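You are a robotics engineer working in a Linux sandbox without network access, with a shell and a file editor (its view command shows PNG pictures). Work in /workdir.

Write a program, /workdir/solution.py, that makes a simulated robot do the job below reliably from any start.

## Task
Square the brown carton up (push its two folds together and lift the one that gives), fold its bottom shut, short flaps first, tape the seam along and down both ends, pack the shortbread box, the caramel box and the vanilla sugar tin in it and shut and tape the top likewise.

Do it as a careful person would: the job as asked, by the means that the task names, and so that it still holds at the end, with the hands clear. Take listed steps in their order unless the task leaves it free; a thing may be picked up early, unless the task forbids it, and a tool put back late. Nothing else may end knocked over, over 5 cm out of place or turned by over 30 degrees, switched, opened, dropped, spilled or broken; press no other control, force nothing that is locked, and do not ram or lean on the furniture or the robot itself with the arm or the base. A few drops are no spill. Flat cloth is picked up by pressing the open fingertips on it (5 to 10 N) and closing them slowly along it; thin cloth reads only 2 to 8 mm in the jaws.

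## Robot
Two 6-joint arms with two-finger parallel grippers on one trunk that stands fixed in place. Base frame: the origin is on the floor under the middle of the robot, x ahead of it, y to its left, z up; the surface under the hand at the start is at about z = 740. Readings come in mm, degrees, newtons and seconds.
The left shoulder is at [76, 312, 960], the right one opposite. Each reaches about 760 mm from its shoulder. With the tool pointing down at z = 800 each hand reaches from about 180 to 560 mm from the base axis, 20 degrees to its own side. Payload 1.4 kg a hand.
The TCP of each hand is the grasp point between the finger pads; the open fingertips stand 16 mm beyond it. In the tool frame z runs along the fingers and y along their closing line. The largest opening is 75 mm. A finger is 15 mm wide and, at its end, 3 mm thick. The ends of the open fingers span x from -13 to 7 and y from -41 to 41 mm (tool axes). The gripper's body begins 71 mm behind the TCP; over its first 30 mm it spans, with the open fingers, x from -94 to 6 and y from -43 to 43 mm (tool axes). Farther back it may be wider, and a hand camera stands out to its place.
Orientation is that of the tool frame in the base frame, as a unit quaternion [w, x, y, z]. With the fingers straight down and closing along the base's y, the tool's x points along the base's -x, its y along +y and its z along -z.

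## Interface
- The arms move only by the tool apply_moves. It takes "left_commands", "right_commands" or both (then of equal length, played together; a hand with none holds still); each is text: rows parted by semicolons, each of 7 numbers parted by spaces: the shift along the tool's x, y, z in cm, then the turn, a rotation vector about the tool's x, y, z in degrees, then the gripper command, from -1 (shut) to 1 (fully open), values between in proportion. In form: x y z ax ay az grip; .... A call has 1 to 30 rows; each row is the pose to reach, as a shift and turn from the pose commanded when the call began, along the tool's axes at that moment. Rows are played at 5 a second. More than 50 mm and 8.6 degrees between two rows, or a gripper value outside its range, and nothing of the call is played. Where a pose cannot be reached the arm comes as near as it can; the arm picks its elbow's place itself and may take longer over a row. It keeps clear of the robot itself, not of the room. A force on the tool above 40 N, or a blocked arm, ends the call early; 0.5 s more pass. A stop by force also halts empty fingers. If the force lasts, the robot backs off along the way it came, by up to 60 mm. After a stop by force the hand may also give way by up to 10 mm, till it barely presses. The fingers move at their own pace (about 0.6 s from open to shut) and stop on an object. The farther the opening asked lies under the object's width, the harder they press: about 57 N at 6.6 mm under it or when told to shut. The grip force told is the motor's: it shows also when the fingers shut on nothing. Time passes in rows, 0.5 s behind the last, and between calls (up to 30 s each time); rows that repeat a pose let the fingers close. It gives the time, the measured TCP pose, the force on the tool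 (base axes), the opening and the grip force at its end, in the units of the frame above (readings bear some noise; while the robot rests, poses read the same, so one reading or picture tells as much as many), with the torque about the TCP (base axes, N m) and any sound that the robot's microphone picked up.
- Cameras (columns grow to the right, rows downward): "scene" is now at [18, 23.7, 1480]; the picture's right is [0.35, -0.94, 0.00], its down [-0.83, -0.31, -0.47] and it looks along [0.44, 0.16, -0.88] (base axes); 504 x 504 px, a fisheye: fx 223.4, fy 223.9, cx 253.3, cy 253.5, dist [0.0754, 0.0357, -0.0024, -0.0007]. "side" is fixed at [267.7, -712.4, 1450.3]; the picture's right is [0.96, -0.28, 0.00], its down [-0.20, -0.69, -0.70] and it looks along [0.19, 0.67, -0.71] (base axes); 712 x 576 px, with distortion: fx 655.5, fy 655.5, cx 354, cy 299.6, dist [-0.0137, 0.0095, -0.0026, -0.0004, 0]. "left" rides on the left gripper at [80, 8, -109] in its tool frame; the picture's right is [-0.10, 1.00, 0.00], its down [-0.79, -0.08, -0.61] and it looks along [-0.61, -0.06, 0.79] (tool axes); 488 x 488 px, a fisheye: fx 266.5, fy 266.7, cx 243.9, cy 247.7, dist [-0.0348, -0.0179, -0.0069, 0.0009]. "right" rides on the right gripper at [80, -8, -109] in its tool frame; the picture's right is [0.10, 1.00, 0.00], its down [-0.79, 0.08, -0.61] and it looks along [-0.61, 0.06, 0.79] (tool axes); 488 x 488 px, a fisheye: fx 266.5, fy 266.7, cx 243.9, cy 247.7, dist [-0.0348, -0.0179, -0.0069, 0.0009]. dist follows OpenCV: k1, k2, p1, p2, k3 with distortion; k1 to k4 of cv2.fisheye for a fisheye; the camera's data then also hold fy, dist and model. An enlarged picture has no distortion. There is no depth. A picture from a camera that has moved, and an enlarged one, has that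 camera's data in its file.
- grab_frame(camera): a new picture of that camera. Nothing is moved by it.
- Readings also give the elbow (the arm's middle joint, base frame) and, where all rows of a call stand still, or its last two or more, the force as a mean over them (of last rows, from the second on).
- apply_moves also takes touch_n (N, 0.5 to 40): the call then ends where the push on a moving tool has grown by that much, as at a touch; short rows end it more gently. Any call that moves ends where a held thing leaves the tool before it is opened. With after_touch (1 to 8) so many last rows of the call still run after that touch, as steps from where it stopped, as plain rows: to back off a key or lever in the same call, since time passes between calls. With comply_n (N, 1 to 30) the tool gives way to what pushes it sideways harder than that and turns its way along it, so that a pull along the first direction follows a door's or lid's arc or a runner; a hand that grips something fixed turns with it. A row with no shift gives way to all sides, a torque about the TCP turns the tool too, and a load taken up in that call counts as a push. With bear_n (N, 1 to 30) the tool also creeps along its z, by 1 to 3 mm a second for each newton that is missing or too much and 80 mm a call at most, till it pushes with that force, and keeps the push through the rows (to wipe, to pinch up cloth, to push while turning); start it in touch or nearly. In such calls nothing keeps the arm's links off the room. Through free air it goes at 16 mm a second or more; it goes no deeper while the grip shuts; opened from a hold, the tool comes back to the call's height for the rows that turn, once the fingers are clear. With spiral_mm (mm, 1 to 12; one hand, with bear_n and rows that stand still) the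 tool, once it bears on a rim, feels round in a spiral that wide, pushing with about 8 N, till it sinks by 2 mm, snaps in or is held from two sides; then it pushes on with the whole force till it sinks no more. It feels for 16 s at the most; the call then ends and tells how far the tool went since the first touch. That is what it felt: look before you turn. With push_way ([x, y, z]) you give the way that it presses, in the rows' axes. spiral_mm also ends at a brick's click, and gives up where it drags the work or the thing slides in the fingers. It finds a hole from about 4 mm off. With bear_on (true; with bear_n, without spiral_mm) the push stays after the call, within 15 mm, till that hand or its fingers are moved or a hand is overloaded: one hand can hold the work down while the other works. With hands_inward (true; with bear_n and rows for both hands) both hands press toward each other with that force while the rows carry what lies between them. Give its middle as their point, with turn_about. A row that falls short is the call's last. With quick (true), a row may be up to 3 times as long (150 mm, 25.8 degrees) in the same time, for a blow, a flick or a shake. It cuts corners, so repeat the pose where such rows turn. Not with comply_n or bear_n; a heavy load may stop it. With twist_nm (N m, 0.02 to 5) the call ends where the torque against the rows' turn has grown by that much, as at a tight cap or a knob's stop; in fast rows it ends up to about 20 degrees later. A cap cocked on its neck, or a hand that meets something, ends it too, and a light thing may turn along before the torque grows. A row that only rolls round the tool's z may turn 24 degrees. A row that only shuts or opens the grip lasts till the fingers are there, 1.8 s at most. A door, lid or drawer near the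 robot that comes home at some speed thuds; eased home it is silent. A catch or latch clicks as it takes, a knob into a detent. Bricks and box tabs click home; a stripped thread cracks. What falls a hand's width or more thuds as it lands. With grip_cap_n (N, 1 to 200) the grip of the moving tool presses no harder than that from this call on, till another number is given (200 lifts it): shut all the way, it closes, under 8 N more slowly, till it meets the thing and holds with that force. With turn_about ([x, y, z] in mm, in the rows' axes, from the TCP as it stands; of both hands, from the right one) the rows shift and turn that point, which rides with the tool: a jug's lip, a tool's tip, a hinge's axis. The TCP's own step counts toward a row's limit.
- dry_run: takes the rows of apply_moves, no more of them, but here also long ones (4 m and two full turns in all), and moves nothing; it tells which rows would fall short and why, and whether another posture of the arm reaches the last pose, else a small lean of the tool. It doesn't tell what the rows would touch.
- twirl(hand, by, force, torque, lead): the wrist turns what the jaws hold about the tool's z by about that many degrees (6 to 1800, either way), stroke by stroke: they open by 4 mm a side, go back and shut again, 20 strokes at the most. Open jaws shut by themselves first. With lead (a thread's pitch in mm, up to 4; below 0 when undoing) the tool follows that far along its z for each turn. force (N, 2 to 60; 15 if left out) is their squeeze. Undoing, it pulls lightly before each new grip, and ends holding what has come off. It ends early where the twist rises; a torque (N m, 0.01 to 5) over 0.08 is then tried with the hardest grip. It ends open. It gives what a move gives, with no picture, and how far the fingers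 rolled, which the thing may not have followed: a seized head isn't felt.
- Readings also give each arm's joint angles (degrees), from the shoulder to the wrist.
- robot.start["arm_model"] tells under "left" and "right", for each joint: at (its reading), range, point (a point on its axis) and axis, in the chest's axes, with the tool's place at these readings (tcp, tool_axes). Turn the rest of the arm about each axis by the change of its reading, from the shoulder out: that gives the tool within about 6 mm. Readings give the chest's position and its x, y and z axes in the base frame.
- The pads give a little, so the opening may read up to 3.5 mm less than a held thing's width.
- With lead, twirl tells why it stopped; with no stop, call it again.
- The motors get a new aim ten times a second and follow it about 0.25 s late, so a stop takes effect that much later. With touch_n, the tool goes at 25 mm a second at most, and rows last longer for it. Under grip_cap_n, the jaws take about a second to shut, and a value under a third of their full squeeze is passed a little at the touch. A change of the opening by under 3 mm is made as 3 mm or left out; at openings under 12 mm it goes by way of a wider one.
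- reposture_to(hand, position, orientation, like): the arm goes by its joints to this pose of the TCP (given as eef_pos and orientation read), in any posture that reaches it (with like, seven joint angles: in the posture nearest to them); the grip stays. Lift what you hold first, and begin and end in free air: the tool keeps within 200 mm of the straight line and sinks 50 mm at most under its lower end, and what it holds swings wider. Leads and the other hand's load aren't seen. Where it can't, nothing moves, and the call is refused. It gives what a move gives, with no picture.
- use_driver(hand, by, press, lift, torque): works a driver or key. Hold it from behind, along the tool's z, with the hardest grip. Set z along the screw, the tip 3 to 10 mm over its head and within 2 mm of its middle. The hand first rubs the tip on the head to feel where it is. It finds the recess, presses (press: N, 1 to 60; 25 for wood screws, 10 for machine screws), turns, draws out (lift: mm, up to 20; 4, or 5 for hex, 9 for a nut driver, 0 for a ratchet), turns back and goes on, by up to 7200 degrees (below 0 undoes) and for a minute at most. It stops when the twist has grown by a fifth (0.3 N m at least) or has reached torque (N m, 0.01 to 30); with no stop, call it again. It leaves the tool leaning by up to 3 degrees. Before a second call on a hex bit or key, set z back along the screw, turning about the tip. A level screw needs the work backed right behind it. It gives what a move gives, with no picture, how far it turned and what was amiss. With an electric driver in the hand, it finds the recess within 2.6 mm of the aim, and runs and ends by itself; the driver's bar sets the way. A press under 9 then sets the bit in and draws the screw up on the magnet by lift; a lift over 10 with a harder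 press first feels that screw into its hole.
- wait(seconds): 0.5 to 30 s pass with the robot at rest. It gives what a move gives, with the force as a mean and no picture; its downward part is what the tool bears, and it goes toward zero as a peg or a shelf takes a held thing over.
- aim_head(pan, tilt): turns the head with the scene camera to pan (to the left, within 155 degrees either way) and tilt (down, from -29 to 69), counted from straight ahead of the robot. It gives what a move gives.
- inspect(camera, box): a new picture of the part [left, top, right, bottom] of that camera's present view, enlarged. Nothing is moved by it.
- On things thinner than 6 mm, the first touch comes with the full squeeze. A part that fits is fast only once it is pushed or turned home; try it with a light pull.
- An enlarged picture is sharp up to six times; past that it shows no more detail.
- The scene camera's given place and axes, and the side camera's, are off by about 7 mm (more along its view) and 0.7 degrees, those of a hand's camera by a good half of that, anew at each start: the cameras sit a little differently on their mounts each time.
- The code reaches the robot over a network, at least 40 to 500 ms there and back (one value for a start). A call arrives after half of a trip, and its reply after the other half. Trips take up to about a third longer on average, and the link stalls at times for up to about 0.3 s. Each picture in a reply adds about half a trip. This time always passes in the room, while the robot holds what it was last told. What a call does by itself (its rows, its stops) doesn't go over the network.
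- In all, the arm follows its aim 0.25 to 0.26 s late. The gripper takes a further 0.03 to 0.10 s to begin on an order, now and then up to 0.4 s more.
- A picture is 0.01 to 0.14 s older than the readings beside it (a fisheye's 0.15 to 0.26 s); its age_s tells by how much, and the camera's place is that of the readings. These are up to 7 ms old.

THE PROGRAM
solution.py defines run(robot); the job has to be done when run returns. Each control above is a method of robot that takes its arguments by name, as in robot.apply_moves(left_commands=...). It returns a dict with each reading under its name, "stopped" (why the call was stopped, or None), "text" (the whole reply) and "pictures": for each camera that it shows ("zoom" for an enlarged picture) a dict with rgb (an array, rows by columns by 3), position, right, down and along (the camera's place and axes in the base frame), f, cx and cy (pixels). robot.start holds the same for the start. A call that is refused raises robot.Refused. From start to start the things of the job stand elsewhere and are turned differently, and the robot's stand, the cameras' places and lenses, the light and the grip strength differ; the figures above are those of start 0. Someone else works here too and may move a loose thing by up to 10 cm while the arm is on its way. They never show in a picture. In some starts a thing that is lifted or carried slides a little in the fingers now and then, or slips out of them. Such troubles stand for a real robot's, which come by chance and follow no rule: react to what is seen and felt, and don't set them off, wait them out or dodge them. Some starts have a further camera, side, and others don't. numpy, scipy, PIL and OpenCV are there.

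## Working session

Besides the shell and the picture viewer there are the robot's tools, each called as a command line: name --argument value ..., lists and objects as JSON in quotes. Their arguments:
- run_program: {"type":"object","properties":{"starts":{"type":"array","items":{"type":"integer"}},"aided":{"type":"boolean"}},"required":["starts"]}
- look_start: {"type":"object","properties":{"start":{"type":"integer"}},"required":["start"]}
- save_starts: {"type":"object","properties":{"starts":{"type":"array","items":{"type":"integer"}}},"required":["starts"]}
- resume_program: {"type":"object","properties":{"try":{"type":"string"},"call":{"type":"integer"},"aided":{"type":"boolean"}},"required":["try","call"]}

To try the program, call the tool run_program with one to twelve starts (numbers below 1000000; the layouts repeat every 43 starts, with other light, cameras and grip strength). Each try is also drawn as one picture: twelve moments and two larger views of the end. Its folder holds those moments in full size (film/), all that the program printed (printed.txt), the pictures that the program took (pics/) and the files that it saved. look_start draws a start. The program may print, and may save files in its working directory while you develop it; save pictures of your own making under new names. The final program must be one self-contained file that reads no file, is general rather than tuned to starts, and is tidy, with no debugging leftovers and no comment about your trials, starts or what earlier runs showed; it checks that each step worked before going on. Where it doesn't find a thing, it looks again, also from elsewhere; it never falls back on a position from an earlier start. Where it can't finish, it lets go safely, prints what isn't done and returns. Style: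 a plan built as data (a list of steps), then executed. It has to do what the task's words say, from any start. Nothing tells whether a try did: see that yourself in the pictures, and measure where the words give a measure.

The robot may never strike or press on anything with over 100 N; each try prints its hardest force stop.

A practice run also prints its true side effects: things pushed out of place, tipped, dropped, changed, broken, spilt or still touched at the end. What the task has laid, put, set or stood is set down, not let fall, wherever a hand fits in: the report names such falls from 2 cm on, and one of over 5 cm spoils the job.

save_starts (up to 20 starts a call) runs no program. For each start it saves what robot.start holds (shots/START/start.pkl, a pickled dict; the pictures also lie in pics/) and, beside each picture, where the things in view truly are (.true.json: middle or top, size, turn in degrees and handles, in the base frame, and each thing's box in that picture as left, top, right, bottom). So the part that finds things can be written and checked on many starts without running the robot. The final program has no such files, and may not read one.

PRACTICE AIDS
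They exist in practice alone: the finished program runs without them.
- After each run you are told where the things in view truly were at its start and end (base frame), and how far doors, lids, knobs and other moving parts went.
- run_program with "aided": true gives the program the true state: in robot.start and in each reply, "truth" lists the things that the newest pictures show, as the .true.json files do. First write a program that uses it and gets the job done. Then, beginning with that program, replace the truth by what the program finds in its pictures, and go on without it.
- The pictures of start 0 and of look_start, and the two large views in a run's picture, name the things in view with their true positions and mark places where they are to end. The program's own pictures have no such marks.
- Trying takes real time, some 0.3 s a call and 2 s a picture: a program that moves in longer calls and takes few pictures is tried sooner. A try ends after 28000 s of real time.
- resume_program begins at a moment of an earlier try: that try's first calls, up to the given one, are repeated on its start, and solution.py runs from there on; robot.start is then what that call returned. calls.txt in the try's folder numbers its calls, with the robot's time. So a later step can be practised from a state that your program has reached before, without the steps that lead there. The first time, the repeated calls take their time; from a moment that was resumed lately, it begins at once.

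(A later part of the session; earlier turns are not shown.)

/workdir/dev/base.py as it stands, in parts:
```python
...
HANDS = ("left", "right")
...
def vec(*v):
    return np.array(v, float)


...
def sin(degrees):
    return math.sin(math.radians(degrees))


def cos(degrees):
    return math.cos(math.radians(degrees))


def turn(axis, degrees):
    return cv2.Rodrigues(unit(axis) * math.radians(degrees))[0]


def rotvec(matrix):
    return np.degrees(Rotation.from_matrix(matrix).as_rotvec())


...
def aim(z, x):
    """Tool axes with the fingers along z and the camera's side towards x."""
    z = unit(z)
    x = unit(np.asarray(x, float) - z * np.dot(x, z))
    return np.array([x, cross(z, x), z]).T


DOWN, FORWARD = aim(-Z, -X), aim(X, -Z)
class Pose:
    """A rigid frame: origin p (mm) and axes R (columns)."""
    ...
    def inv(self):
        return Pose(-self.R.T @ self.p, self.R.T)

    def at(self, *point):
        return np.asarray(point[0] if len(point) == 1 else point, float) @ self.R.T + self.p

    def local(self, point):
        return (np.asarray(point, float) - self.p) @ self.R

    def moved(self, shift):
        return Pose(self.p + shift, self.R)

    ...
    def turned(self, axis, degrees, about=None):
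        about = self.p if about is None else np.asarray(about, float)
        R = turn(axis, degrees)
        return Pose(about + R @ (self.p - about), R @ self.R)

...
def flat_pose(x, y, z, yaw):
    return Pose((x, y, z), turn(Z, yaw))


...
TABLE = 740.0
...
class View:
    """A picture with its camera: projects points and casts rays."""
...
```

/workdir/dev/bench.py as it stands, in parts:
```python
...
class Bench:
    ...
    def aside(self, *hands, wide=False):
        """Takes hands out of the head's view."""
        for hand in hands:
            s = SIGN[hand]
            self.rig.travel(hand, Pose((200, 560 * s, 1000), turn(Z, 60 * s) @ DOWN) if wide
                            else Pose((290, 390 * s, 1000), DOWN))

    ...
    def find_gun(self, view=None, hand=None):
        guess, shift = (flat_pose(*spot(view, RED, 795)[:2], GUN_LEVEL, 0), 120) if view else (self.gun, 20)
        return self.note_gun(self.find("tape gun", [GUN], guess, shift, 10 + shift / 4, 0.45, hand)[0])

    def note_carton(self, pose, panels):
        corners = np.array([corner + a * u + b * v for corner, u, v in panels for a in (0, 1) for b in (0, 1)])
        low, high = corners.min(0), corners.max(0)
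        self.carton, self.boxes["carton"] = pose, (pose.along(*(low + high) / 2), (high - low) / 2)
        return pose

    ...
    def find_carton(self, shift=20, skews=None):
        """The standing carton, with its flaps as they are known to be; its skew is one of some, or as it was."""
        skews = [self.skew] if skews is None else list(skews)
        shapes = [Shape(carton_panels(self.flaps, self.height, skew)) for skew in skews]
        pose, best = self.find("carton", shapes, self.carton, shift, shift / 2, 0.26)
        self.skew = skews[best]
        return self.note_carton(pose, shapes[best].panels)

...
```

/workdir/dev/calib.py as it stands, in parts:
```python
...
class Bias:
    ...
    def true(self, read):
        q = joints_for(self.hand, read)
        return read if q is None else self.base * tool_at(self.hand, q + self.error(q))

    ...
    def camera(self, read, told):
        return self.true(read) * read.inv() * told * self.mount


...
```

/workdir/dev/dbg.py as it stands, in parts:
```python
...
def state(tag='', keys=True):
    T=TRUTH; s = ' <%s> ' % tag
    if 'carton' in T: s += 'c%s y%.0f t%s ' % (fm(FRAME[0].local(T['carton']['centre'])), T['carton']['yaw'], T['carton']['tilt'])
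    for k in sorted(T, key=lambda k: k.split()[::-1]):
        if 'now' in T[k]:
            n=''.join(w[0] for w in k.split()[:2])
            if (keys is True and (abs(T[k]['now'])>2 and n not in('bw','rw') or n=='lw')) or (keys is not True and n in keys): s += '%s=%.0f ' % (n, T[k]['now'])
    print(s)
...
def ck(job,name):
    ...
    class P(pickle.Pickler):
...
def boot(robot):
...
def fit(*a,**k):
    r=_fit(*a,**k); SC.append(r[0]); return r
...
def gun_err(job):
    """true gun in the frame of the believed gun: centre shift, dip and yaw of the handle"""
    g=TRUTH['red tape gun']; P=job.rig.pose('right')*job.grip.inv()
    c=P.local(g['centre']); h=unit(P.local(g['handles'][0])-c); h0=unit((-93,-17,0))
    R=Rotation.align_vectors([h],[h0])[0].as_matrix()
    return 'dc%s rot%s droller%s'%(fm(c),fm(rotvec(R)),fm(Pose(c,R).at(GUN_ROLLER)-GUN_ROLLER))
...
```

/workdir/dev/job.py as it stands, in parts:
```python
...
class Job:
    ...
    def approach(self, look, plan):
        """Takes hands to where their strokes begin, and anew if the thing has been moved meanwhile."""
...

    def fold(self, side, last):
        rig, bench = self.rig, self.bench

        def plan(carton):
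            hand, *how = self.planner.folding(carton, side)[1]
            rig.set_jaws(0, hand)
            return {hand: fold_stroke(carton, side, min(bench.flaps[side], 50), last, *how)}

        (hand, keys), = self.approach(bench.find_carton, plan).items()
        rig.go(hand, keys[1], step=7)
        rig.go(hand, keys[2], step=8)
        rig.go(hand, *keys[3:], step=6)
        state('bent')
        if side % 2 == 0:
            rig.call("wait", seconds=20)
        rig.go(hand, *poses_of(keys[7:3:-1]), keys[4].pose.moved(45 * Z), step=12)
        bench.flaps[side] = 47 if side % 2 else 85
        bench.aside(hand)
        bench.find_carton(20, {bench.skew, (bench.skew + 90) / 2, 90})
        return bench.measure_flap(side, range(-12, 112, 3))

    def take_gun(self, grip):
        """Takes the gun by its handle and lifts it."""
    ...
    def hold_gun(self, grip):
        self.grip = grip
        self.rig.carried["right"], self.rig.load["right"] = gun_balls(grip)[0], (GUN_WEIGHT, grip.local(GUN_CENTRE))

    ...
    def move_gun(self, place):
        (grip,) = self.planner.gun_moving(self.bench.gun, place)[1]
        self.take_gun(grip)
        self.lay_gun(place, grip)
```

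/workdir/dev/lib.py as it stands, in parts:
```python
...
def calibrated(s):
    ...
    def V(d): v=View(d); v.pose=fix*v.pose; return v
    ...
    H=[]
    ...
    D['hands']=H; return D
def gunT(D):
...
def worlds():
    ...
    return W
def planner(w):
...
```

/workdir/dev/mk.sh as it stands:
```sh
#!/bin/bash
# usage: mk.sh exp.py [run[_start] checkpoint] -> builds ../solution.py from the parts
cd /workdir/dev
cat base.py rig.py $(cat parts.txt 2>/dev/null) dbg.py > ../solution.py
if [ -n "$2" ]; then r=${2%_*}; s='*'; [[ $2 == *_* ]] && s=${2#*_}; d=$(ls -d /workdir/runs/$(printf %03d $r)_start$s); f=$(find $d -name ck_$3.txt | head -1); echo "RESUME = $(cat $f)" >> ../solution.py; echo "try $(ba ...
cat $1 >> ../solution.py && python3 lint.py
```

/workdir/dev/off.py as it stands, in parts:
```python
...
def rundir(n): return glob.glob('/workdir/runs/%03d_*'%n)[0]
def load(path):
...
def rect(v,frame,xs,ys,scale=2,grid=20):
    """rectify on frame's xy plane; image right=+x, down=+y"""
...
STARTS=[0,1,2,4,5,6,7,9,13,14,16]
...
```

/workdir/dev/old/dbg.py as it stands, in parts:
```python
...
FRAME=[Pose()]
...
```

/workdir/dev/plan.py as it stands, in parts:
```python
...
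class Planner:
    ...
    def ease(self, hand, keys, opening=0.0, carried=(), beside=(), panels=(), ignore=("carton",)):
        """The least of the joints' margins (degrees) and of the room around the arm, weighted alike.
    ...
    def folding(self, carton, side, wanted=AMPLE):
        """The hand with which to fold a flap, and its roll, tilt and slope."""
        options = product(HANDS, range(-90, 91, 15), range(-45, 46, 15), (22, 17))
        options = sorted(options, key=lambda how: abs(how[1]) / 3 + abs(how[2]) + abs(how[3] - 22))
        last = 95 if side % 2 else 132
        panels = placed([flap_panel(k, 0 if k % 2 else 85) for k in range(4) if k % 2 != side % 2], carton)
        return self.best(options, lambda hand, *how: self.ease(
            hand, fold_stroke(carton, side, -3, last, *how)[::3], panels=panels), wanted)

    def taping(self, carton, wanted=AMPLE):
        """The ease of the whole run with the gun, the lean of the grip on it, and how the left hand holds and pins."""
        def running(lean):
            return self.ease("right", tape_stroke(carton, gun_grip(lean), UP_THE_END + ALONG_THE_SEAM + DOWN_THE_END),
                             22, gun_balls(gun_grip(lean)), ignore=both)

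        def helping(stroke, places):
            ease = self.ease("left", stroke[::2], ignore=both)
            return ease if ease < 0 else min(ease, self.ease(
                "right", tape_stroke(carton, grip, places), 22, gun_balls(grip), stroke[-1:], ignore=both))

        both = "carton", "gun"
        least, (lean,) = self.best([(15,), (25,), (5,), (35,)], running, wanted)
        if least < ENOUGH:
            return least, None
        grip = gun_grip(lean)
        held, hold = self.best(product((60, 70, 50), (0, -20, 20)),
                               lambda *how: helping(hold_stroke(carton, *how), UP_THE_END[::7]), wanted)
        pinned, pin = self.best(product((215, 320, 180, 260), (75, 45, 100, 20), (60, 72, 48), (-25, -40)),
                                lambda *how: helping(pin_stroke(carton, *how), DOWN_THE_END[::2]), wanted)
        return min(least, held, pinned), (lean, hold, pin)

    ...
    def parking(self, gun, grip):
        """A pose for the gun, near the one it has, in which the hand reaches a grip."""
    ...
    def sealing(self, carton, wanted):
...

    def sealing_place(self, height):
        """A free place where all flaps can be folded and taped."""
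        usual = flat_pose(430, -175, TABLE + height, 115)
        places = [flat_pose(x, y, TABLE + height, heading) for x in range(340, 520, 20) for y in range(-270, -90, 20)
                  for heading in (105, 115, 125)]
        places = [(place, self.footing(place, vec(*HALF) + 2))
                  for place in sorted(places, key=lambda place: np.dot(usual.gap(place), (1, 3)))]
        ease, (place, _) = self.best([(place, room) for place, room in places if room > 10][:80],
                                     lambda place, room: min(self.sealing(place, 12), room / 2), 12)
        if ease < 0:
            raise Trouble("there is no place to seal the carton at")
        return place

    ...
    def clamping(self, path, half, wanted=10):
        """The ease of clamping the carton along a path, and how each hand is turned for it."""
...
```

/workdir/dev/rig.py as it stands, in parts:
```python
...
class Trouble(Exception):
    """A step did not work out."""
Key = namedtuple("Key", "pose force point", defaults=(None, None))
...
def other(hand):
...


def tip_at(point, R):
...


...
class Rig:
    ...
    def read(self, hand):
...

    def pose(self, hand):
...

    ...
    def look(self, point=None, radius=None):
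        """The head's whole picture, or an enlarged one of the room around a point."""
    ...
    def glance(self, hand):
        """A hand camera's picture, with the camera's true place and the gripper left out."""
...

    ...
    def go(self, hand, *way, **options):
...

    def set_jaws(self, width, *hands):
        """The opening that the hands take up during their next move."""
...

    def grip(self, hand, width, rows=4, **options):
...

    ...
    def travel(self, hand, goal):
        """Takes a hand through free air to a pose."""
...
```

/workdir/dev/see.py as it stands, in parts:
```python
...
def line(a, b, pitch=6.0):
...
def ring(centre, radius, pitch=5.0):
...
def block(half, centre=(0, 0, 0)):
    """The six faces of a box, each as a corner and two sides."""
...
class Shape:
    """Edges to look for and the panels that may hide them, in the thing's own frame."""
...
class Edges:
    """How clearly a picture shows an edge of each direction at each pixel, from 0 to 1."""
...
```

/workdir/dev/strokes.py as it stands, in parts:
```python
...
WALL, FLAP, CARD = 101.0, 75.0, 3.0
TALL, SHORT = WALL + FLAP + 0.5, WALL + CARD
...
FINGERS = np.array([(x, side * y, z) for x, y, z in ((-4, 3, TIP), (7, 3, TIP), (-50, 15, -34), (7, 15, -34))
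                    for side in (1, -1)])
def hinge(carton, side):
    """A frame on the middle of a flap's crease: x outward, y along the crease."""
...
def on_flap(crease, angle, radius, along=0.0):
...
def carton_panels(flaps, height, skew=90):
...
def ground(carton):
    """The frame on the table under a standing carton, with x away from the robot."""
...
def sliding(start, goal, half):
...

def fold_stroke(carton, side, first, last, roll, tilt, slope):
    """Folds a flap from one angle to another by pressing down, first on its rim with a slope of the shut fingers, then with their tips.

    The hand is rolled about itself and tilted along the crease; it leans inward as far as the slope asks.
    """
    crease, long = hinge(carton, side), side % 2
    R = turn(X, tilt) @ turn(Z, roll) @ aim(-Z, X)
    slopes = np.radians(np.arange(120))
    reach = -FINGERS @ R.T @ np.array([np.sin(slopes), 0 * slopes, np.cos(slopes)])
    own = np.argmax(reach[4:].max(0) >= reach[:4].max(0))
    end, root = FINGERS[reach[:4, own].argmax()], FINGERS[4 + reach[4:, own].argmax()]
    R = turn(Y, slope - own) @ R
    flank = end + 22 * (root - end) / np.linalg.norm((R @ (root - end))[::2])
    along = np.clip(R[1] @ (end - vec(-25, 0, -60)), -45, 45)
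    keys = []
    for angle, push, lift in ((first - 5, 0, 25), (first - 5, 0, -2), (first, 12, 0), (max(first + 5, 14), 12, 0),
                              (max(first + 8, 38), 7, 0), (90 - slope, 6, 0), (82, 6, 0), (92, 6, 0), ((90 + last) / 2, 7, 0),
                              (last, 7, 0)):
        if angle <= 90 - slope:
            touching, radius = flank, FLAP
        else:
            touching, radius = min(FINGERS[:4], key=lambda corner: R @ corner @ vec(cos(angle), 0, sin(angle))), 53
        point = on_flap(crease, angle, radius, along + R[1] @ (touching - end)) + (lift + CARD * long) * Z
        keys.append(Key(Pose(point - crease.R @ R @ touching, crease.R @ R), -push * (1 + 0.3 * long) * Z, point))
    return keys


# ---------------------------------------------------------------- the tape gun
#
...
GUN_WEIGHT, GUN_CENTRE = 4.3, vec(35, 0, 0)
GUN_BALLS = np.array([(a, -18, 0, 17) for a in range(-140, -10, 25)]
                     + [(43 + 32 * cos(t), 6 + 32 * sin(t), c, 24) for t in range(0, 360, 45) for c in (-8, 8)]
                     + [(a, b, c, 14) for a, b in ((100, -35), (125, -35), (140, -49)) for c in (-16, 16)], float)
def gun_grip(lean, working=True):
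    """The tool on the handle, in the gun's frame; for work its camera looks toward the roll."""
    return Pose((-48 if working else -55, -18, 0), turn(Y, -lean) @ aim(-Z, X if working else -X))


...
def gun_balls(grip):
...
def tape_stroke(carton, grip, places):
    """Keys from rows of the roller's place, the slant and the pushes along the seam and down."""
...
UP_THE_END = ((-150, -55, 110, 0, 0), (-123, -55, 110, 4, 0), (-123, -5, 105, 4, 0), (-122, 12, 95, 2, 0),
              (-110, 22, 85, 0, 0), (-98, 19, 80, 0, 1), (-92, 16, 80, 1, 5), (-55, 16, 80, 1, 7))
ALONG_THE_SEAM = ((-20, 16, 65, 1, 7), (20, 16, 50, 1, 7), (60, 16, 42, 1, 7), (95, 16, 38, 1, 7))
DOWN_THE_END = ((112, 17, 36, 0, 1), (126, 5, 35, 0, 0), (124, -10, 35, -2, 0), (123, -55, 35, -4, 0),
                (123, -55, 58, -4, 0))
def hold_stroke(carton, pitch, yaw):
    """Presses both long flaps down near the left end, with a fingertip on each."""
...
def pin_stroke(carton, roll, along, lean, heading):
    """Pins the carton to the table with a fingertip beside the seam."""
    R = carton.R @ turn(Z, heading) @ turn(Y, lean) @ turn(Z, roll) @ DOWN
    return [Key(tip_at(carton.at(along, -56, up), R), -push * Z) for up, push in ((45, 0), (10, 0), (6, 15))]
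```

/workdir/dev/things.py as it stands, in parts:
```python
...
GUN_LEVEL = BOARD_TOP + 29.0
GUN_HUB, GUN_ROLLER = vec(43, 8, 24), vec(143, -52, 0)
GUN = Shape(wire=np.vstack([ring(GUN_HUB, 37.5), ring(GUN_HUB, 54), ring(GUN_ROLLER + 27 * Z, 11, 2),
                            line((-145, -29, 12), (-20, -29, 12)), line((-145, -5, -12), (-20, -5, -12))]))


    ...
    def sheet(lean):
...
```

```bash
cd /workdir/dev; python3 - <<'E'
s=open('strokes.py').read()
a=s.index("def fold_stroke"); b=s.index("# ---------------------------------------------------------------- the tape gun")
s=s[:a]+'''def fold_stroke(carton, side, first, roll, tilt, slope):
    """Folds a flap from an angle by pressing down, first on its rim with a slope of the shut fingers, then with their tips.

    The hand is rolled about itself and tilted along the crease; it leans inward as far as the slope asks.
    A short flap is bent far in, so that it stays down; over a long one the hand rises to clear the other.
    """
    crease, long = hinge(carton, side), side % 2
    R = turn(X, tilt) @ turn(Z, roll) @ aim(-Z, X)
    slopes = np.radians(np.arange(120))
    reach = -FINGERS @ R.T @ np.array([np.sin(slopes), 0 * slopes, np.cos(slopes)])
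    own = np.argmax(reach[4:].max(0) >= reach[:4].max(0))
    end, root = FINGERS[reach[:4, own].argmax()], FINGERS[4 + reach[4:, own].argmax()]
    R = turn(Y, slope - own) @ R
    flank = end + 22 * (root - end) / np.linalg.norm((R @ (root - end))[::2])
    along = np.clip(R[1] @ (end - vec(-25, 0, -60)), -45, 45)
    rows = [(first - 5, 0, 25, 0), (first - 5, 0, -2, 0), (first, 12, 0, 0), (max(first + 5, 14), 12, 0, 0),
            (max(first + 8, 38), 7, 0, 0), (90 - slope, 6, 0, 0)]
    rows += ([(76, 7, 0, 10), (84, 7, 0, 20), (90, 8, 0, 24), (93, 10, 0, 24)] if long
             else [(82, 6, 0, 0), (92, 6, 0, 0), (111, 7, 0, 0), (132, 7, 0, 0)])
    keys = []
    for angle, push, lift, rise in rows:
        axes = turn(Y, rise) @ R
        if angle <= 90 - slope:
            touching, radius = flank, FLAP
        else:
            touching, radius = min(FINGERS[:4], key=lambda corner: axes @ corner @ vec(cos(angle), 0, sin(angle))), 53
        point = on_flap(crease, angle, radius, along + R[1] @ (touching - end)) + (lift + CARD * long) * Z
        keys.append(Key(Pose(point - crease.R @ axes @ touching, crease.R @ axes), -push * (1 + 0.3 * long) * Z, point))
    return keys


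'''+s[b:]
open('strokes.py','w').write(s)
s=open('plan.py').read()
s=s.replace("fold_stroke(carton, side, -3, last, *how)[::3]","fold_stroke(carton, side, -3, *how)[::3]").replace("        last = 95 if side % 2 else 132\n","")
open('plan.py','w').write(s)
s=open('job.py').read()
s=s.replace("min(bench.flaps[side], 50), last, *how)","min(bench.flaps[side], 50), *how)").replace("def fold(self, side, last):","def fold(self, side):")
open('job.py','w').write(s)
E
cat > e.py <<'E'
def run(robot):
    job=boot(robot); rig,b,P=job.rig,job.bench,job.planner
    C=b.find_carton(); FRAME[0]=C; QUIET[0]=True; print(b.flaps); state()
    for side in (3,):
        print('rest',job.fold(side),b.skew); state('after')
    QUIET[0]=False
    ck(job,'folded')
    C=b.find_carton(); FRAME[0]=C
    lean,hold,pin=P.taping(C)[1]; G=gun_grip(lean)
    job.move_gun(P.parking(b.find_gun(),G)[1][0]); b.aside('right'); b.find_gun()
    job.take_gun(G); rig.glance('right'); print(gun_err(job))
    rig.travel('right',tape_stroke(C,G,UP_THE_END)[0].pose); rig.glance('right'); print(gun_err(job)); rig.look(); 
    job.how=lean,hold,pin
    ck(job,'gun')
E
./mk.sh e.py 78 three
```

```text
try 078_start0 call 159
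built
```

resume_program --try "078_start0" --call 159 --aided true

```text
start 0: the program ran to its end; ended at 530 s after 37 calls; force stops 0; side effects: parcel gun is still touched; picture: runs/080_start0/film.png
truly, at the start (base frame, mm): brown carton middle [430.0, -99.0, 742.0], turned -92.0 degrees; shortbread box middle [607.0, 149.0, 769.0], turned 58.0 degrees; brown carton inside top [385.0, -97.0, 818.0], turned -92.0 degrees; caramel box middle [517.0, 203.0, 766.0], turned 62.0 degrees; vanilla sugar tin middle [431.0, 266.0, 768.0], turned 66.0 degrees; brown carton front bottom flap middle [341.0, -95.0, 742.0], turned to 0.0 degrees (shut 90.0, open 0.0); brown carton left bottom flap middle [346.0, -60.0, 748.0], turned to 0.0 degrees (shut 90.0, open 0.0); brown carton back bottom flap middle [334.0, -245.0, 751.0], turned to 0.0 degrees (shut 90.0, open 0.0); brown carton left wall middle [431.0, -64.0, 748.0], turned to 2.0 degrees (shut 90.0, open 0.0); brown carton right bottom flap middle [337.0, -280.0, 744.0], turned to -0.0 degrees (shut 90.0, open 0.0); brown carton back wall middle [423.0, -249.0, 751.0], turned to 178.0 degrees (shut 90.0, open 0.0); brown carton right wall middle [421.0, -284.0, 744.0], turned to 2.0 degrees (shut 90.0, open 0.0); brown carton left top flap middle [516.0, -67.0, 748.0], turned to 0.0 degrees (shut 90.0, open 0.0); brown carton front top flap middle [518.0, -103.0, 742.0], turned to 0.0 degrees (shut 90.0, open 0.0); brown carton back top flap middle [512.0, -252.0, 751.0], turned to 0.0 degrees (shut 90.0, open 0.0); brown carton right top flap middle [506.0, -287.0, 744.0], turned to -0.0 degrees (shut 90.0, open 0.0)
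truly, at the end (base frame, mm): brown carton middle [345.0, -185.0, 866.0], turned -69.0 degrees; shortbread box middle [607.0, 149.0, 769.0], turned 58.0 degrees; brown carton inside top [416.0, -158.0, 911.0], turned -69.0 degrees; caramel box middle [517.0, 203.0, 766.0], turned 62.0 degrees; vanilla sugar tin middle [431.0, 266.0, 768.0], turned 66.0 degrees; red tape gun middle [506.0, -387.0, 962.0], turned 105.0 degrees; brown carton right bottom flap middle [442.0, -227.0, 915.0], turned to 86.9 degrees (shut 90.0, open 0.0); brown carton right wall middle [456.0, -262.0, 866.0], turned to 90.0 degrees (shut 90.0, open 0.0); brown carton front bottom flap middle [371.0, -175.0, 942.0], turned to 48.9 degrees (shut 90.0, open 0.0); brown carton back bottom flap middle [462.0, -140.0, 943.0], turned to 47.6 degrees (shut 90.0, open 0.0); brown carton right top flap middle [456.0, -262.0, 782.0], turned to 0.0 degrees (shut 90.0, open 0.0); brown carton back wall middle [488.0, -130.0, 866.0], turned to 90.0 degrees (shut 90.0, open 0.0); tape board middle [497.0, -571.0, 744.0], turned -102.0 degrees; brown carton left bottom flap middle [390.0, -89.0, 915.0], turned to 86.8 degrees (shut 90.0, open 0.0); brown carton front top flap middle [346.0, -185.0, 778.0], turned to 1.7 degrees (shut 90.0, open 0.0); brown carton back top flap middle [488.0, -131.0, 778.0], turned to 0.8 degrees (shut 90.0, open 0.0)
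truly, parts that move: brown carton front bottom flap turns from 90 (shut) to 0 (open) degrees: 0 at the start, 0 to 56.6 on the way, 48.9 at the end; brown carton left bottom flap turns from 90 (shut) to 0 (open) degrees: 0 at the start, 0 to 90 on the way, 86.8 at the end; brown carton back bottom flap turns from 90 (shut) to 0 (open) degrees: 0 at the start, -8 to 90.3 on the way, 47.6 at the end; brown carton left wall turns from 90 (shut) to 0 (open) degrees: 2 at the start, 2 to 90.4 on the way, 90 at the end; brown carton right bottom flap turns from 90 (shut) to 0 (open) degrees: -0 at the start, -0 to 90 on the way, 86.9 at the end; brown carton back wall turns from 90 (shut) to 0 (open) degrees: 178 at the start, 89.6 to 178 on the way, 90 at the end; brown carton right wall turns from 90 (shut) to 0 (open) degrees: 2 at the start, 2 to 90.4 on the way, 90 at the end; brown carton left top flap turns from 90 (shut) to 0 (open) degrees: 0 at the start, 0 to 0 on the way, -0 at the end
  see carton (423 -155 111) sc 0.37 k0 err (0.2 1.2 0.2)
[84, 45, 90, -6]
 <> c(-1 77 -50) y-69 t90 bb=-8 fb=49 lb=86 rb=87 lw=90 
 <bent> c(-1 81 -50) y-69 t90 bb=90 fb=57 lb=90 rb=90 ft=2 lw=90 
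rest 48 90
 <after> c(-0 83 -50) y-69 t90 bb=48 fb=49 lb=87 rb=87 lw=90 
ck folded 169
  see carton (418 -157 111) sc 0.40 k0 err (1.5 0.7 -0.1)
  plan taping ('4', (15, (60, 0), (215, 100, 48, -25)))
  see tape gun (482 -567 -6) sc 0.78 k0 err (-3.9 -0.4 0.6)
  plan parking ('11', ([459.6 -568.8 778.0 | x 0.91 0.40 0.00],))
  see tape gun (488 -569 -7) sc 0.61 k0 err (1.6 -1.8 -0.3)
  see tape gun (452 -571 25) sc 0.58 k0 err (-5.8 -4.7 1.0)
  see tape gun (455 -571 25) sc 0.62 k0 err (-3.1 -5.3 0.4)
dc(7 2 -3) rot(-0 0 -0) droller(7 2 -4)
dc(14 2 -2) rot(-0 2 0) droller(14 2 -7)
ck gun 196
```

```bash
cd /workdir/dev; ls ../runs/080_start0/pics | grep png | tr '\n' ' '; python3 - <<'E'
from lib import *
fs=sorted(glob.glob('/workdir/runs/080_start0/pics/*_right.png'))[-4:]+sorted(glob.glob('/workdir/runs/080_start0/pics/*_scene.png'))[-1:]
sheet([Image.open(f).resize((520,520)) for f in fs],3)
E
```

```text
202_zoom.png 203_zoom.png 204_zoom.png 206_zoom.png 213_zoom.png 214_zoom.png 215_zoom.png 218_right.png 229_zoom.png 232_right.png 237_right.png 241_right.png 242_scene.png 
```

View /tmp/a.png

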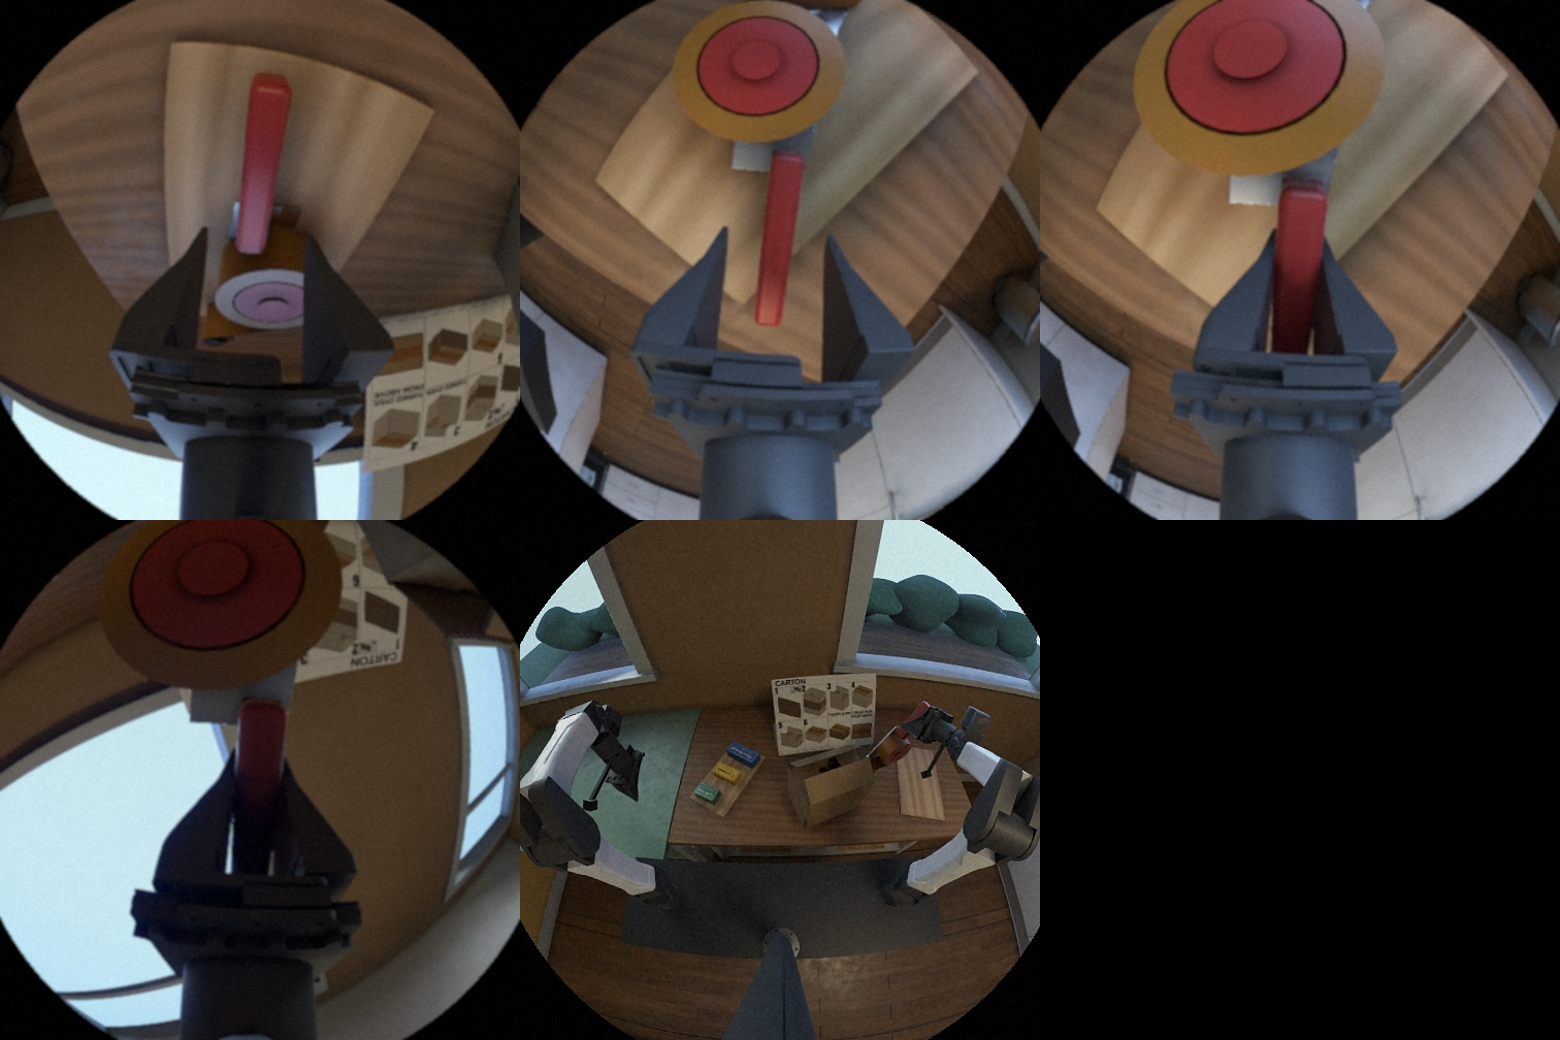

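```bash
cd /workdir/dev; cat >> lib.py <<'E'
def ckjob(run,name):
    import base64,io,zlib
    R=eval(open(glob.glob('/workdir/runs/%s/**/ck_%s.txt'%(run,name),recursive=True)[0]).read()); G=globals()
    class U(pickle.Unpickler):
        def persistent_load(self,n): return G[n]
    return U(io.BytesIO(zlib.decompress(base64.b64decode(R['data'])))).load()[2]
def nominal(hand):
    d=pickle.load(open('/workdir/shots/0/start.pkl','rb')); w,x,y,z=d[hand+'_orientation']
    return Pose(d[hand+'_eef_pos'],Rotation.from_quat([x,y,z,w]).as_matrix()).inv()*View(d['pictures'][hand]).pose
def truepic(job,n,k):
    f=glob.glob(rundir(n)+'/pics/%03d_*.png'%k)[0]; v=load(f); cam=f.split('_')[-1][:-4]
    if cam in HANDS:
        read=v.pose*nominal(cam).inv(); v.pose=job.rig.bias[cam].camera(read,v.pose); v.tool=job.rig.bias[cam].true(read)
    else: v.pose=job.rig.head_fix*v.pose
    return v
E
ls ../shots | head -3; python3 - <<'E'
from lib import *
job=ckjob('080_start0','gun')
P=flat_pose(486,-567,778,-6.7)
a=truepic(job,80,215); b=truepic(job,80,232); c=truepic(job,80,218)
P2=flat_pose(458,-566,778,24.3)
sheet([rect(a,P.along(0,0,25),(-170,180),(-90,80),2.2),rect(truepic(job,80,229),P2.along(0,0,25),(-170,180),(-90,80),2.2),rect(b,P2.along(0,0,24),(-170,180),(-90,80),2.2),rect(b,P2.along(0,0,12),(-170,180),(-90,80),2.2),rect(c,P.along(0,0,12),(-170,180),(-90,80),2.2)],2)
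E
```

```text
0
1
10
```

View /tmp/a.png

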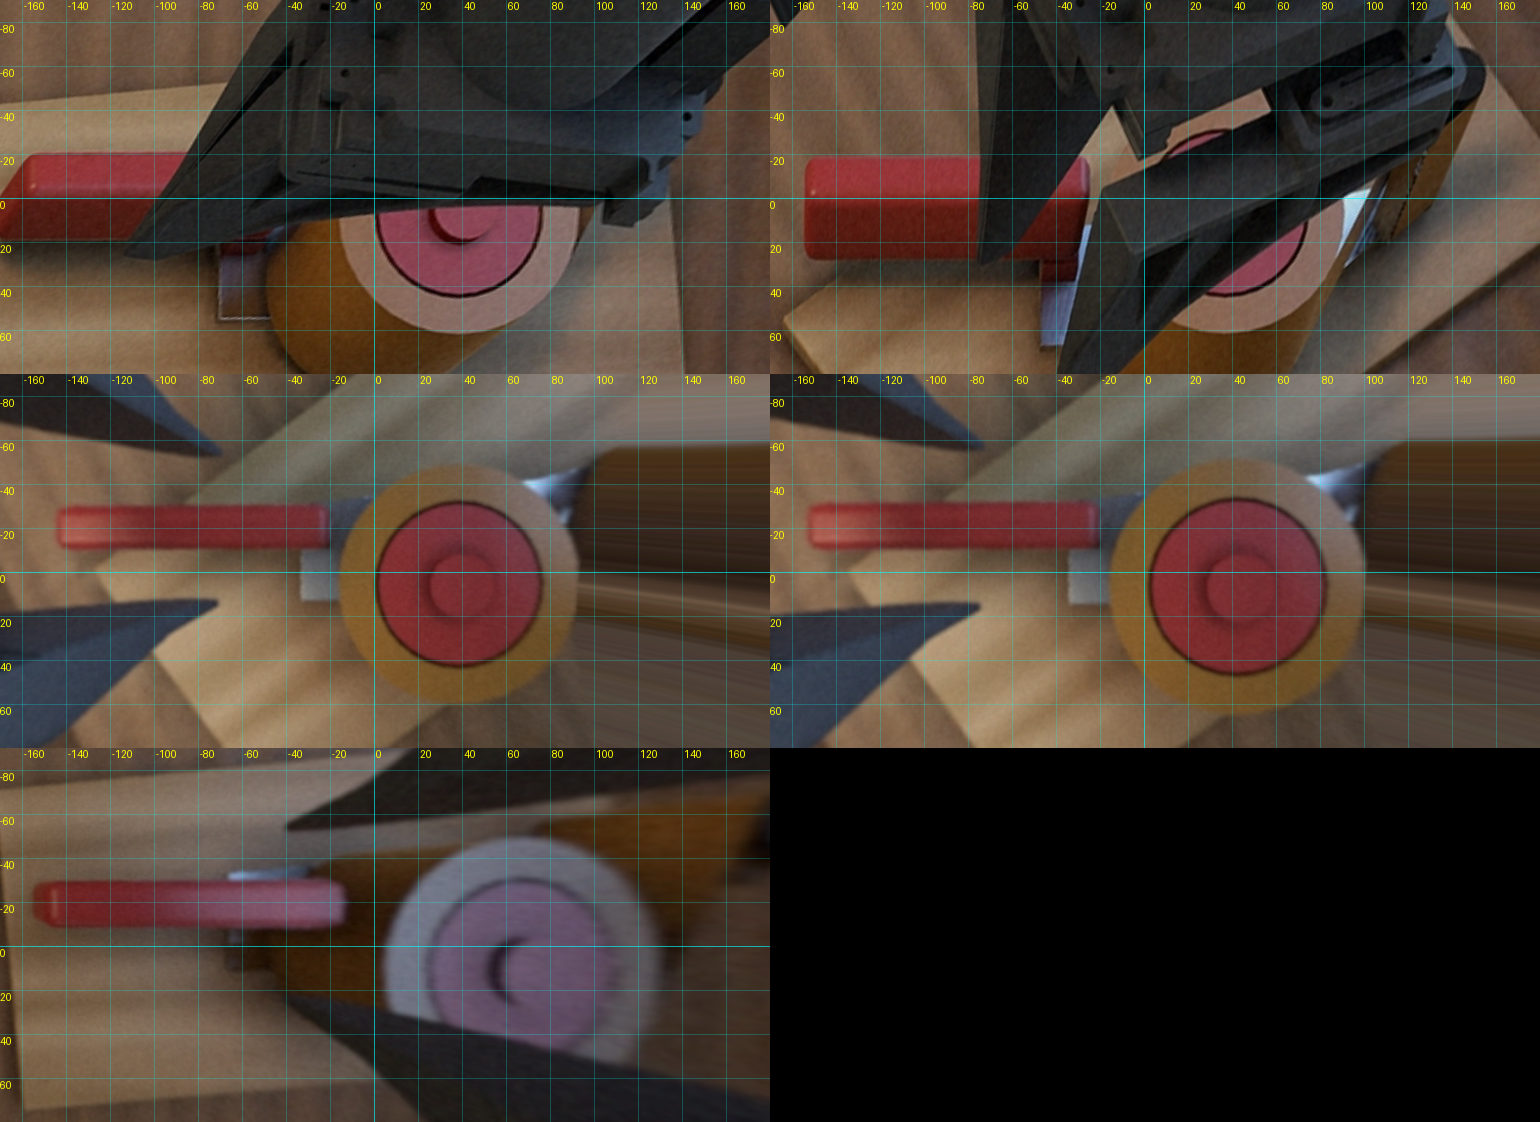

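```bash
cd /workdir/dev; python3 - <<'E'
s=open('things.py').read()
s=s.replace('''GUN_HUB, GUN_ROLLER = vec(43, 8, 24), vec(143, -52, 0)
GUN = Shape(wire=np.vstack([ring(GUN_HUB, 37.5), ring(GUN_HUB, 54), ring(GUN_ROLLER + 27 * Z, 11, 2),
                            line((-145, -29, 12), (-20, -29, 12)), line((-145, -5, -12), (-20, -5, -12))]))
''','''GUN_HUB, GUN_ROLLER, GUN_HANDLE = vec(38.5, 6, 24), vec(143, -52, 0), block((63, 9, 16), (-85, -20, 0))
GUN_ROLL = np.vstack([ring(GUN_HUB, 37.5), ring(GUN_HUB, 54)])
GUN = Shape(GUN_HANDLE, np.vstack([GUN_ROLL, ring(GUN_ROLLER + 27 * Z, 11, 2), Shape(GUN_HANDLE).wire[::2]]))
''')
s+='''

def true_grip(edges, tool, grip):
    """The grip that the hand has on the gun, which may have slid along its handle and turned between the pads."""
    def gun(slide, dip, swing):
        return tool * grip.inv() * Pose(slide * X).turned(Y, dip, grip.p).turned(Z, swing, grip.p)

    best = np.zeros(3)
    for step, reach in ((3.0, 6), (1.0, 3), (0.4, 2)):
        rows = best + step * vec(1, 0.8, 0.6) * list(product(range(-reach, reach + 1), repeat=3))
        poses = [gun(*row) for row in rows]
        scores = edges.at(np.array([pose.at(GUN_ROLL[:, :3]) for pose in poses]),
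                          np.array([GUN_ROLL[:, 3:] @ pose.R.T for pose in poses]), 0.6 * step)
        best = rows[scores.argmax()]
    return scores.max(), gun(*best).inv() * tool
'''
open('things.py','w').write(s)
s=open('strokes.py').read()
s=s.replace("Pose((-48 if working else -55, -18, 0)","Pose((-48 if working else -55, -20, 0)").replace("(a, -18, 0, 17)","(a, -20, 0, 17)").replace("(43 + 32 * cos(t), 6","(39 + 32 * cos(t), 6")
open('strokes.py','w').write(s)
E
python3 - <<'E'
from lib import *
job=ckjob('080_start0','gun'); G=gun_grip(15)
for k in (237,241):
    v=truepic(job,80,k); t=time.time(); sc,G2=true_grip(Edges(v),v.tool,G); D=G*G2.inv(); print('%.2f %.1fs'%(sc,time.time()-t),D.p,rotvec(D.R),D.at(GUN_ROLLER)-GUN_ROLLER)
for k,P in ((215,flat_pose(486,-567,778,-6.7)),(218,flat_pose(486,-567,778,-6.7)),(229,flat_pose(458,-566,778,24.3)),(232,flat_pose(458,-566,778,24.3))):
    v=truepic(job,80,k); sc,Q=fit(Edges(v),GUN,P.moved(vec(8,-9,0)).turned(Z,4),20,15,5.5); print(k,'%.2f'%sc,P.local(Q.p),'%.1f'%(Q.yaw-P.yaw))
for s in STARTS:
    D=calibrated(s); T=gunT(D); v=[v for k,v in D['close'].items() if 'gun' in k][0]; sc,Q=fit(Edges(v),GUN,T.moved(vec(50,-40,0)).turned(Z,14),120,40,7.7); print(s,'%.2f'%sc,T.local(Q.p),'%.1f'%(Q.yaw-T.yaw))
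E
```

```text
0.69 0.3s [ 8.5  0.4 -0.3] [-0.   0.3  0.4] [ 8.8  1.3 -1.1]
0.69 0.3s [ 9.4  0.2 -3.2] [-0.   3.2  0.2] [  9.4   0.8 -11.2]
215 0.38 [0.4 0.7 0. ] 0.3
218 0.45 [ 7.3 -0.5  0. ] -0.1
229 0.37 [-0.5 -0.6  0. ] 0.7
232 0.66 [-0.5 -0.6  0. ] -0.5
0 0.66 [ 1.2 -0.   0. ] -0.0
1 0.76 [-1.2  1.2  0. ] -0.0
2 0.81 [-3.2  9.   0. ] 0.3
4 0.69 [-1.5  1.7  0. ] 0.2
5 0.74 [-4.7  4.9  0. ] -0.3
6 0.81 [-8.5  8.2  0. ] -0.3
7 0.82 [-0.1  2.3  0. ] -0.0
9 0.70 [-5.3  5.   0. ] -0.6
13 0.76 [-0.   4.3  0. ] -0.3
14 0.77 [-3.8  5.   0. ] -0.3
16 0.78 [-3.   3.9  0. ] 0.2
```

```bash
cd /workdir/dev; cat > t2.py <<'E'
from lib import *
W=worlds(); P=planner(W[0]); both=("carton","gun")
def parts(C,lean=15):
    G=gun_grip(lean); S=UP_THE_END+ALONG_THE_SEAM+DOWN_THE_END
    e=[P.ease('right',[k],22,gun_balls(G),ignore=both) for k in tape_stroke(C,G,S)]
    return min(e),int(np.argmin(e))
for H in (TALL,SHORT):
  for hd in (100,108,115,122,130):
    print(H,hd,end=': ')
    for x,y in ((380,-170),(420,-130),(420,-170),(420,-210),(460,-170)):
        C=flat_pose(x,y,740+H,hd); print('%3.0f/%d'%parts(C),'%3.0f/%d'%parts(C,25),'%3.0f'%P.taping(C)[0],end=' | ')
    print()
E
python3 t2.py
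```

```text
176.5 100:  13/13  13/13   0 |  15/0 -50/13 -21 |  15/0  15/13 -19 |  15/0  15/0 -19 |  15/0  15/0 -30 | 
176.5 108:  15/0  14/13   8 |  15/0  15/0  -3 |  15/0  15/0   0 |  15/0  15/0   3 |  15/0  15/0  -8 | 
176.5 115:   7/13   9/13   7 |  15/0  15/0  12 |  15/0  15/0  15 |  15/0  15/0  15 |  15/0  15/0   7 | 
176.5 122:  -3/13  -5/13  -1 |  14/13  14/13  15 |  15/0  15/0  15 |  15/0  15/0  15 |  15/0  15/0  15 | 
176.5 130: -22/13 -21/13 -14 |   6/13   1/13   7 |   5/13   5/13  11 |  10/13   6/13  15 |  15/0  15/0  15 | 
104.0 100:   8/15   5/15  10 |  15/0  14/13 -15 |  15/0  15/13  -7 |  15/0  15/0  -3 |  15/0  15/0 -20 | 
104.0 108:  -9/15  -5/15 -20 |  15/0  12/15   4 |  15/0  12/15  12 |  15/0  12/15  12 |  15/0  15/0   2 | 
104.0 115: -14/15  -5/15   5 |   5/15  -0/15  13 |   5/15  -0/15  13 |   5/15  -0/15  13 |  15/0  15/0  14 | 
104.0 122: -14/15  -5/15  -2 |  -6/15  -5/15   5 |  -6/15  -5/15   5 |  -6/15  -5/15   5 |  15/0  12/15  15 | 
104.0 130: -22/13 -21/13 -18 | -14/15  -5/15   3 | -14/15  -5/15   4 | -14/15  -5/15   5 |  12/15   3/15  12 | 
```

```bash
cd /workdir/dev; cat > t2.py <<'E'
from lib import *
W=worlds(); P=planner(W[0]); both=("carton","gun"); G=gun_grip(15)
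def pin2(carton, roll, along, lean, heading,y):
    R = carton.R @ turn(Z, heading) @ turn(Y, lean) @ turn(Z, roll) @ DOWN
    return [Key(tip_at(carton.at(along, y, up), R), -push * Z) for up, push in ((45, 0), (10, 0), (6, 15))]
def helping(C,stroke,places):
    e=P.ease('left',stroke[::2],ignore=both)
    return (e,e,0) if e<0 else (lambda r:(min(e,r),e,r))(P.ease('right',tape_stroke(C,G,places),22,gun_balls(G),stroke[-1:],ignore=both))
for H,hd,x,y in ((TALL,108,420,-170),(TALL,108,460,-170),(TALL,100,420,-170),(TALL,108,420,-130),(SHORT,105,420,-170),(SHORT,108,460,-170),(TALL,118,420,-170)):
    C=flat_pose(x,y,740+H,hd)
    hold=max((helping(C,hold_stroke(C,*how),UP_THE_END[::7]),how) for how in product((60,70,50),(0,-20,20)))
    R=sorted(((helping(C,pin2(C,*how),DOWN_THE_END[::2]),how) for how in product(range(0,360,45),(100,60,20),(35,48,60,72),(-10,-25,-40,-55,20,50),(-56,-68,60))),reverse=True)
    print(H,hd,x,y,'hold',np.round(hold[0]),hold[1]); print('    ',[(tuple(int(v) for v in a),b) for a,b in R[:4]])
E
time python3 t2.py
```

```text
176.5 108 420 -170 hold [15. 15. 15.] (60, 20)
     [((1, 15, 1), (180, 100, 48, -25, -68)), ((1, 15, 1), (315, 100, 72, -25, -68)), ((0, 15, 0), (0, 100, 72, -40, -68)), ((0, 15, 0), (270, 100, 72, -25, -68))]
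176.5 108 460 -170 hold [15. 15. 15.] (50, 20)
     [((-6, 1, -6), (0, 100, 60, -25, -68)), ((-7, 15, -7), (315, 100, 60, -25, -68)), ((-8, 14, -8), (180, 100, 48, -25, -56)), ((-8, 15, -8), (270, 100, 72, -25, -68))]
176.5 100 420 -170 hold [15. 15. 15.] (50, 20)
     [((0, 0, 0), (225, 100, 72, 50, 60)), ((-14, 15, -14), (90, 100, 72, 50, 60)), ((-17, 6, -17), (0, 100, 35, -25, -68)), ((-17, 11, -17), (0, 100, 35, -25, -56))]
176.5 108 420 -130 hold [15. 15. 15.] (60, 20)
     [((0, 8, 0), (0, 100, 35, -25, -68)), ((-1, -1, 0), (225, 60, 72, 50, 60)), ((-1, 15, -1), (225, 100, 60, -25, -68)), ((-1, 15, -1), (225, 100, 60, -25, -56))]
104.0 105 420 -170 hold [15. 15. 15.] (60, 20)
     [((7, 15, 7), (180, 100, 60, -25, -68)), ((7, 15, 7), (225, 100, 60, -25, -68)), ((6, 15, 6), (225, 100, 48, -10, -68)), ((6, 7, 6), (0, 100, 35, -25, -68))]
104.0 108 460 -170 hold [15. 15. 15.] (60, 20)
     [((7, 15, 7), (225, 100, 48, -10, -68)), ((5, 15, 5), (225, 100, 48, -10, -56)), ((4, 5, 4), (0, 100, 35, -25, -68)), ((3, 15, 3), (180, 100, 60, -25, -68))]
176.5 118 420 -170 hold [15. 15. 15.] (60, 20)
     [((15, 15, 15), (315, 100, 72, -40, -56)), ((15, 15, 15), (315, 100, 72, -40, -68)), ((15, 15, 15), (315, 100, 60, -40, -68)), ((15, 15, 15), (270, 100, 72, -25, -68))]
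real	0m22.780s
user	0m22.573s
sys	0m0.067s
```

```bash
cd /workdir/dev; python3 - <<'E'
s=open('strokes.py').read()
s=s.replace("carton.at(along, -56, up)","carton.at(along, -62, up)")
open('strokes.py','w').write(s)
s=open('plan.py').read()
s=s.replace("product((215, 320, 180, 260), (75, 45, 100, 20), (60, 72, 48), (-25, -40))","product((315, 225, 270, 180), (92, 60), (60, 72, 48), (-40, -25, -10))")
s=s.replace('usual = flat_pose(430, -175, TABLE + height, 115)','usual = flat_pose(430, -175, TABLE + height, 120 if height == TALL else 115)')
s=s.replace("for heading in (105, 115, 125)]","for heading in (-10, -5, 0, 5)]").replace("places = [flat_pose(x, y, TABLE + height, heading) for x in range(340, 520, 20)","places = [flat_pose(x, y, TABLE + height, usual.yaw + heading) for x in range(340, 520, 20)")
open('plan.py','w').write(s)
s=open('job.py').read()
s+='''
    def measure_grip(self):
        view = self.rig.glance("right")
        score, grip = true_grip(Edges(view), self.rig.pose("right"), self.grip)
        if score < 0.3 or self.rig.opening("right") < 10:
            raise Trouble("the tape gun has slipped")
        self.hold_gun(grip)

    def roll(self, carton, places):
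        """Takes the gun's roller through some places. Tells how often tape was heard to come off the roll."""
        self.rig.heard.clear()
        self.measure_grip()
        self.rig.go("right", *tape_stroke(carton, self.grip, places), step=5)
        return self.rig.heard.count("rip")

    def tape(self):
        rig, bench = self.rig, self.bench
        lean, hold, pin = self.planner.taping(bench.find_carton())[1]
        rig.set_jaws(56, "left")
        holding = self.approach(bench.find_carton, lambda carton: {
            "right": tape_stroke(carton, self.grip, UP_THE_END), "left": hold_stroke(carton, *hold)})["left"]
        carton = bench.carton
        for key, opening in zip(holding[1:], (56, 44, 30, 24)):
            rig.set_jaws(opening, "left")
            rig.go("left", key, step=6)
        rig.look(); state('held')
        print('up',self.roll(carton, UP_THE_END)); rig.look(); state(); print(gun_err(self))
        rig.go("left", holding[-1].pose, holding[-2].pose.moved(8 * Z), holding[0].pose.moved(75 * carton.R[:, 0]), step=10)
        bench.flaps = [90] * 4
        bench.note_carton(carton, carton_panels(bench.flaps, bench.height))
        rig.set_jaws(0, "left")
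        bench.aside("left", wide=True)
        ck(self,'begun')
        print('along',self.roll(carton, ALONG_THE_SEAM)); rig.look(); state(); print(gun_err(self))
        pinning = pin_stroke(carton, *pin)
        rig.travel("left", pinning[0].pose)
        rig.go("left", *pinning[1:], step=7)
        ck(self,'pinned')
        print('down',self.roll(carton, DOWN_THE_END), rig.heard); rig.look(); state(); print(gun_err(self))
'''
open('job.py','w').write(s)
E
cat > t2.py <<'E'
from lib import *
W=worlds()
for s,w in W.items():
    P=planner(w); t=time.time(); goal=P.sealing_place(TALL); t=time.time()-t; g2=P.sealing_place(SHORT)
    out=[]
    for g,H in ((goal,TALL),(g2,SHORT)):
        for d in ((30,0,-10),(0,40,-8),(-30,-30,8)):
            C=g.moved(vec(*d[:2],0)).turned(Z,d[2]); out.append('%.0f'%P.clamping(sliding(ground(C),ground(g),(78,H/2)),(78,H/2))[0])
    print(s,goal.p[:2],'%.0f %.1fs'%(goal.yaw,t),'%.0f'%P.sealing(goal,15),g2.p[:2],'%.0f'%g2.yaw,'%.0f'%P.sealing(g2,15),out)
E
time python3 t2.py
```

```text
0 [ 420. -170.] 120 0.3s 15 [ 420. -170.] 115 13 ['13', '13', '-50', '14', '14', '9']
1 [ 420. -170.] 120 0.3s 15 [ 420. -170.] 115 13 ['13', '13', '-50', '14', '14', '8']
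2 [ 420. -170.] 120 0.3s 15 [ 420. -170.] 115 13 ['13', '13', '-50', '14', '14', '8']
4 [ 440. -170.] 120 0.3s 15 [ 440. -170.] 115 15 ['9', '9', '-50', '14', '14', '7']
5 [ 440. -170.] 120 0.3s 15 [ 440. -170.] 115 15 ['9', '9', '-50', '14', '14', '7']
6 [ 440. -170.] 120 0.6s 15 [ 440. -170.] 115 15 ['9', '9', '-50', '14', '14', '7']
7 [ 420. -170.] 120 0.3s 15 [ 420. -170.] 115 13 ['13', '13', '-50', '14', '14', '8']
9 [ 380. -190.] 110 3.9s 14 [ 400. -230.] 105 9 ['15', '15', '11', '11', '11', '11']
13 [ 440. -170.] 120 0.3s 15 [ 440. -170.] 115 15 ['9', '9', '-50', '14', '14', '7']
14 [ 420. -130.] 120 2.2s 15 [ 420. -130.] 115 13 ['15', '15', '3', '14', '14', '11']
16 [ 440. -170.] 120 0.3s 15 [ 440. -170.] 115 15 ['9', '9', '-50', '14', '14', '7']
real	0m43.733s
user	0m42.925s
sys	0m0.043s
```

```bash
cd /workdir/dev; cat > e.py <<'E'
def run(robot):
    job=boot(robot); rig,b,P=job.rig,job.bench,job.planner
    job.hold_gun(gun_grip(15))
    job.tape(); C=b.carton
    side(rig,C.at(60,0,0),400)
    rig.go('right',*tape_stroke(C,job.grip,((150,-50,58,0,0),(170,-10,58,0,0)))); print(rig.heard); rig.look(C.at(100,0,-30),150); state()
E
./mk.sh e.py 80 gun
```

```text
try 080_start0 call 196
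built
```

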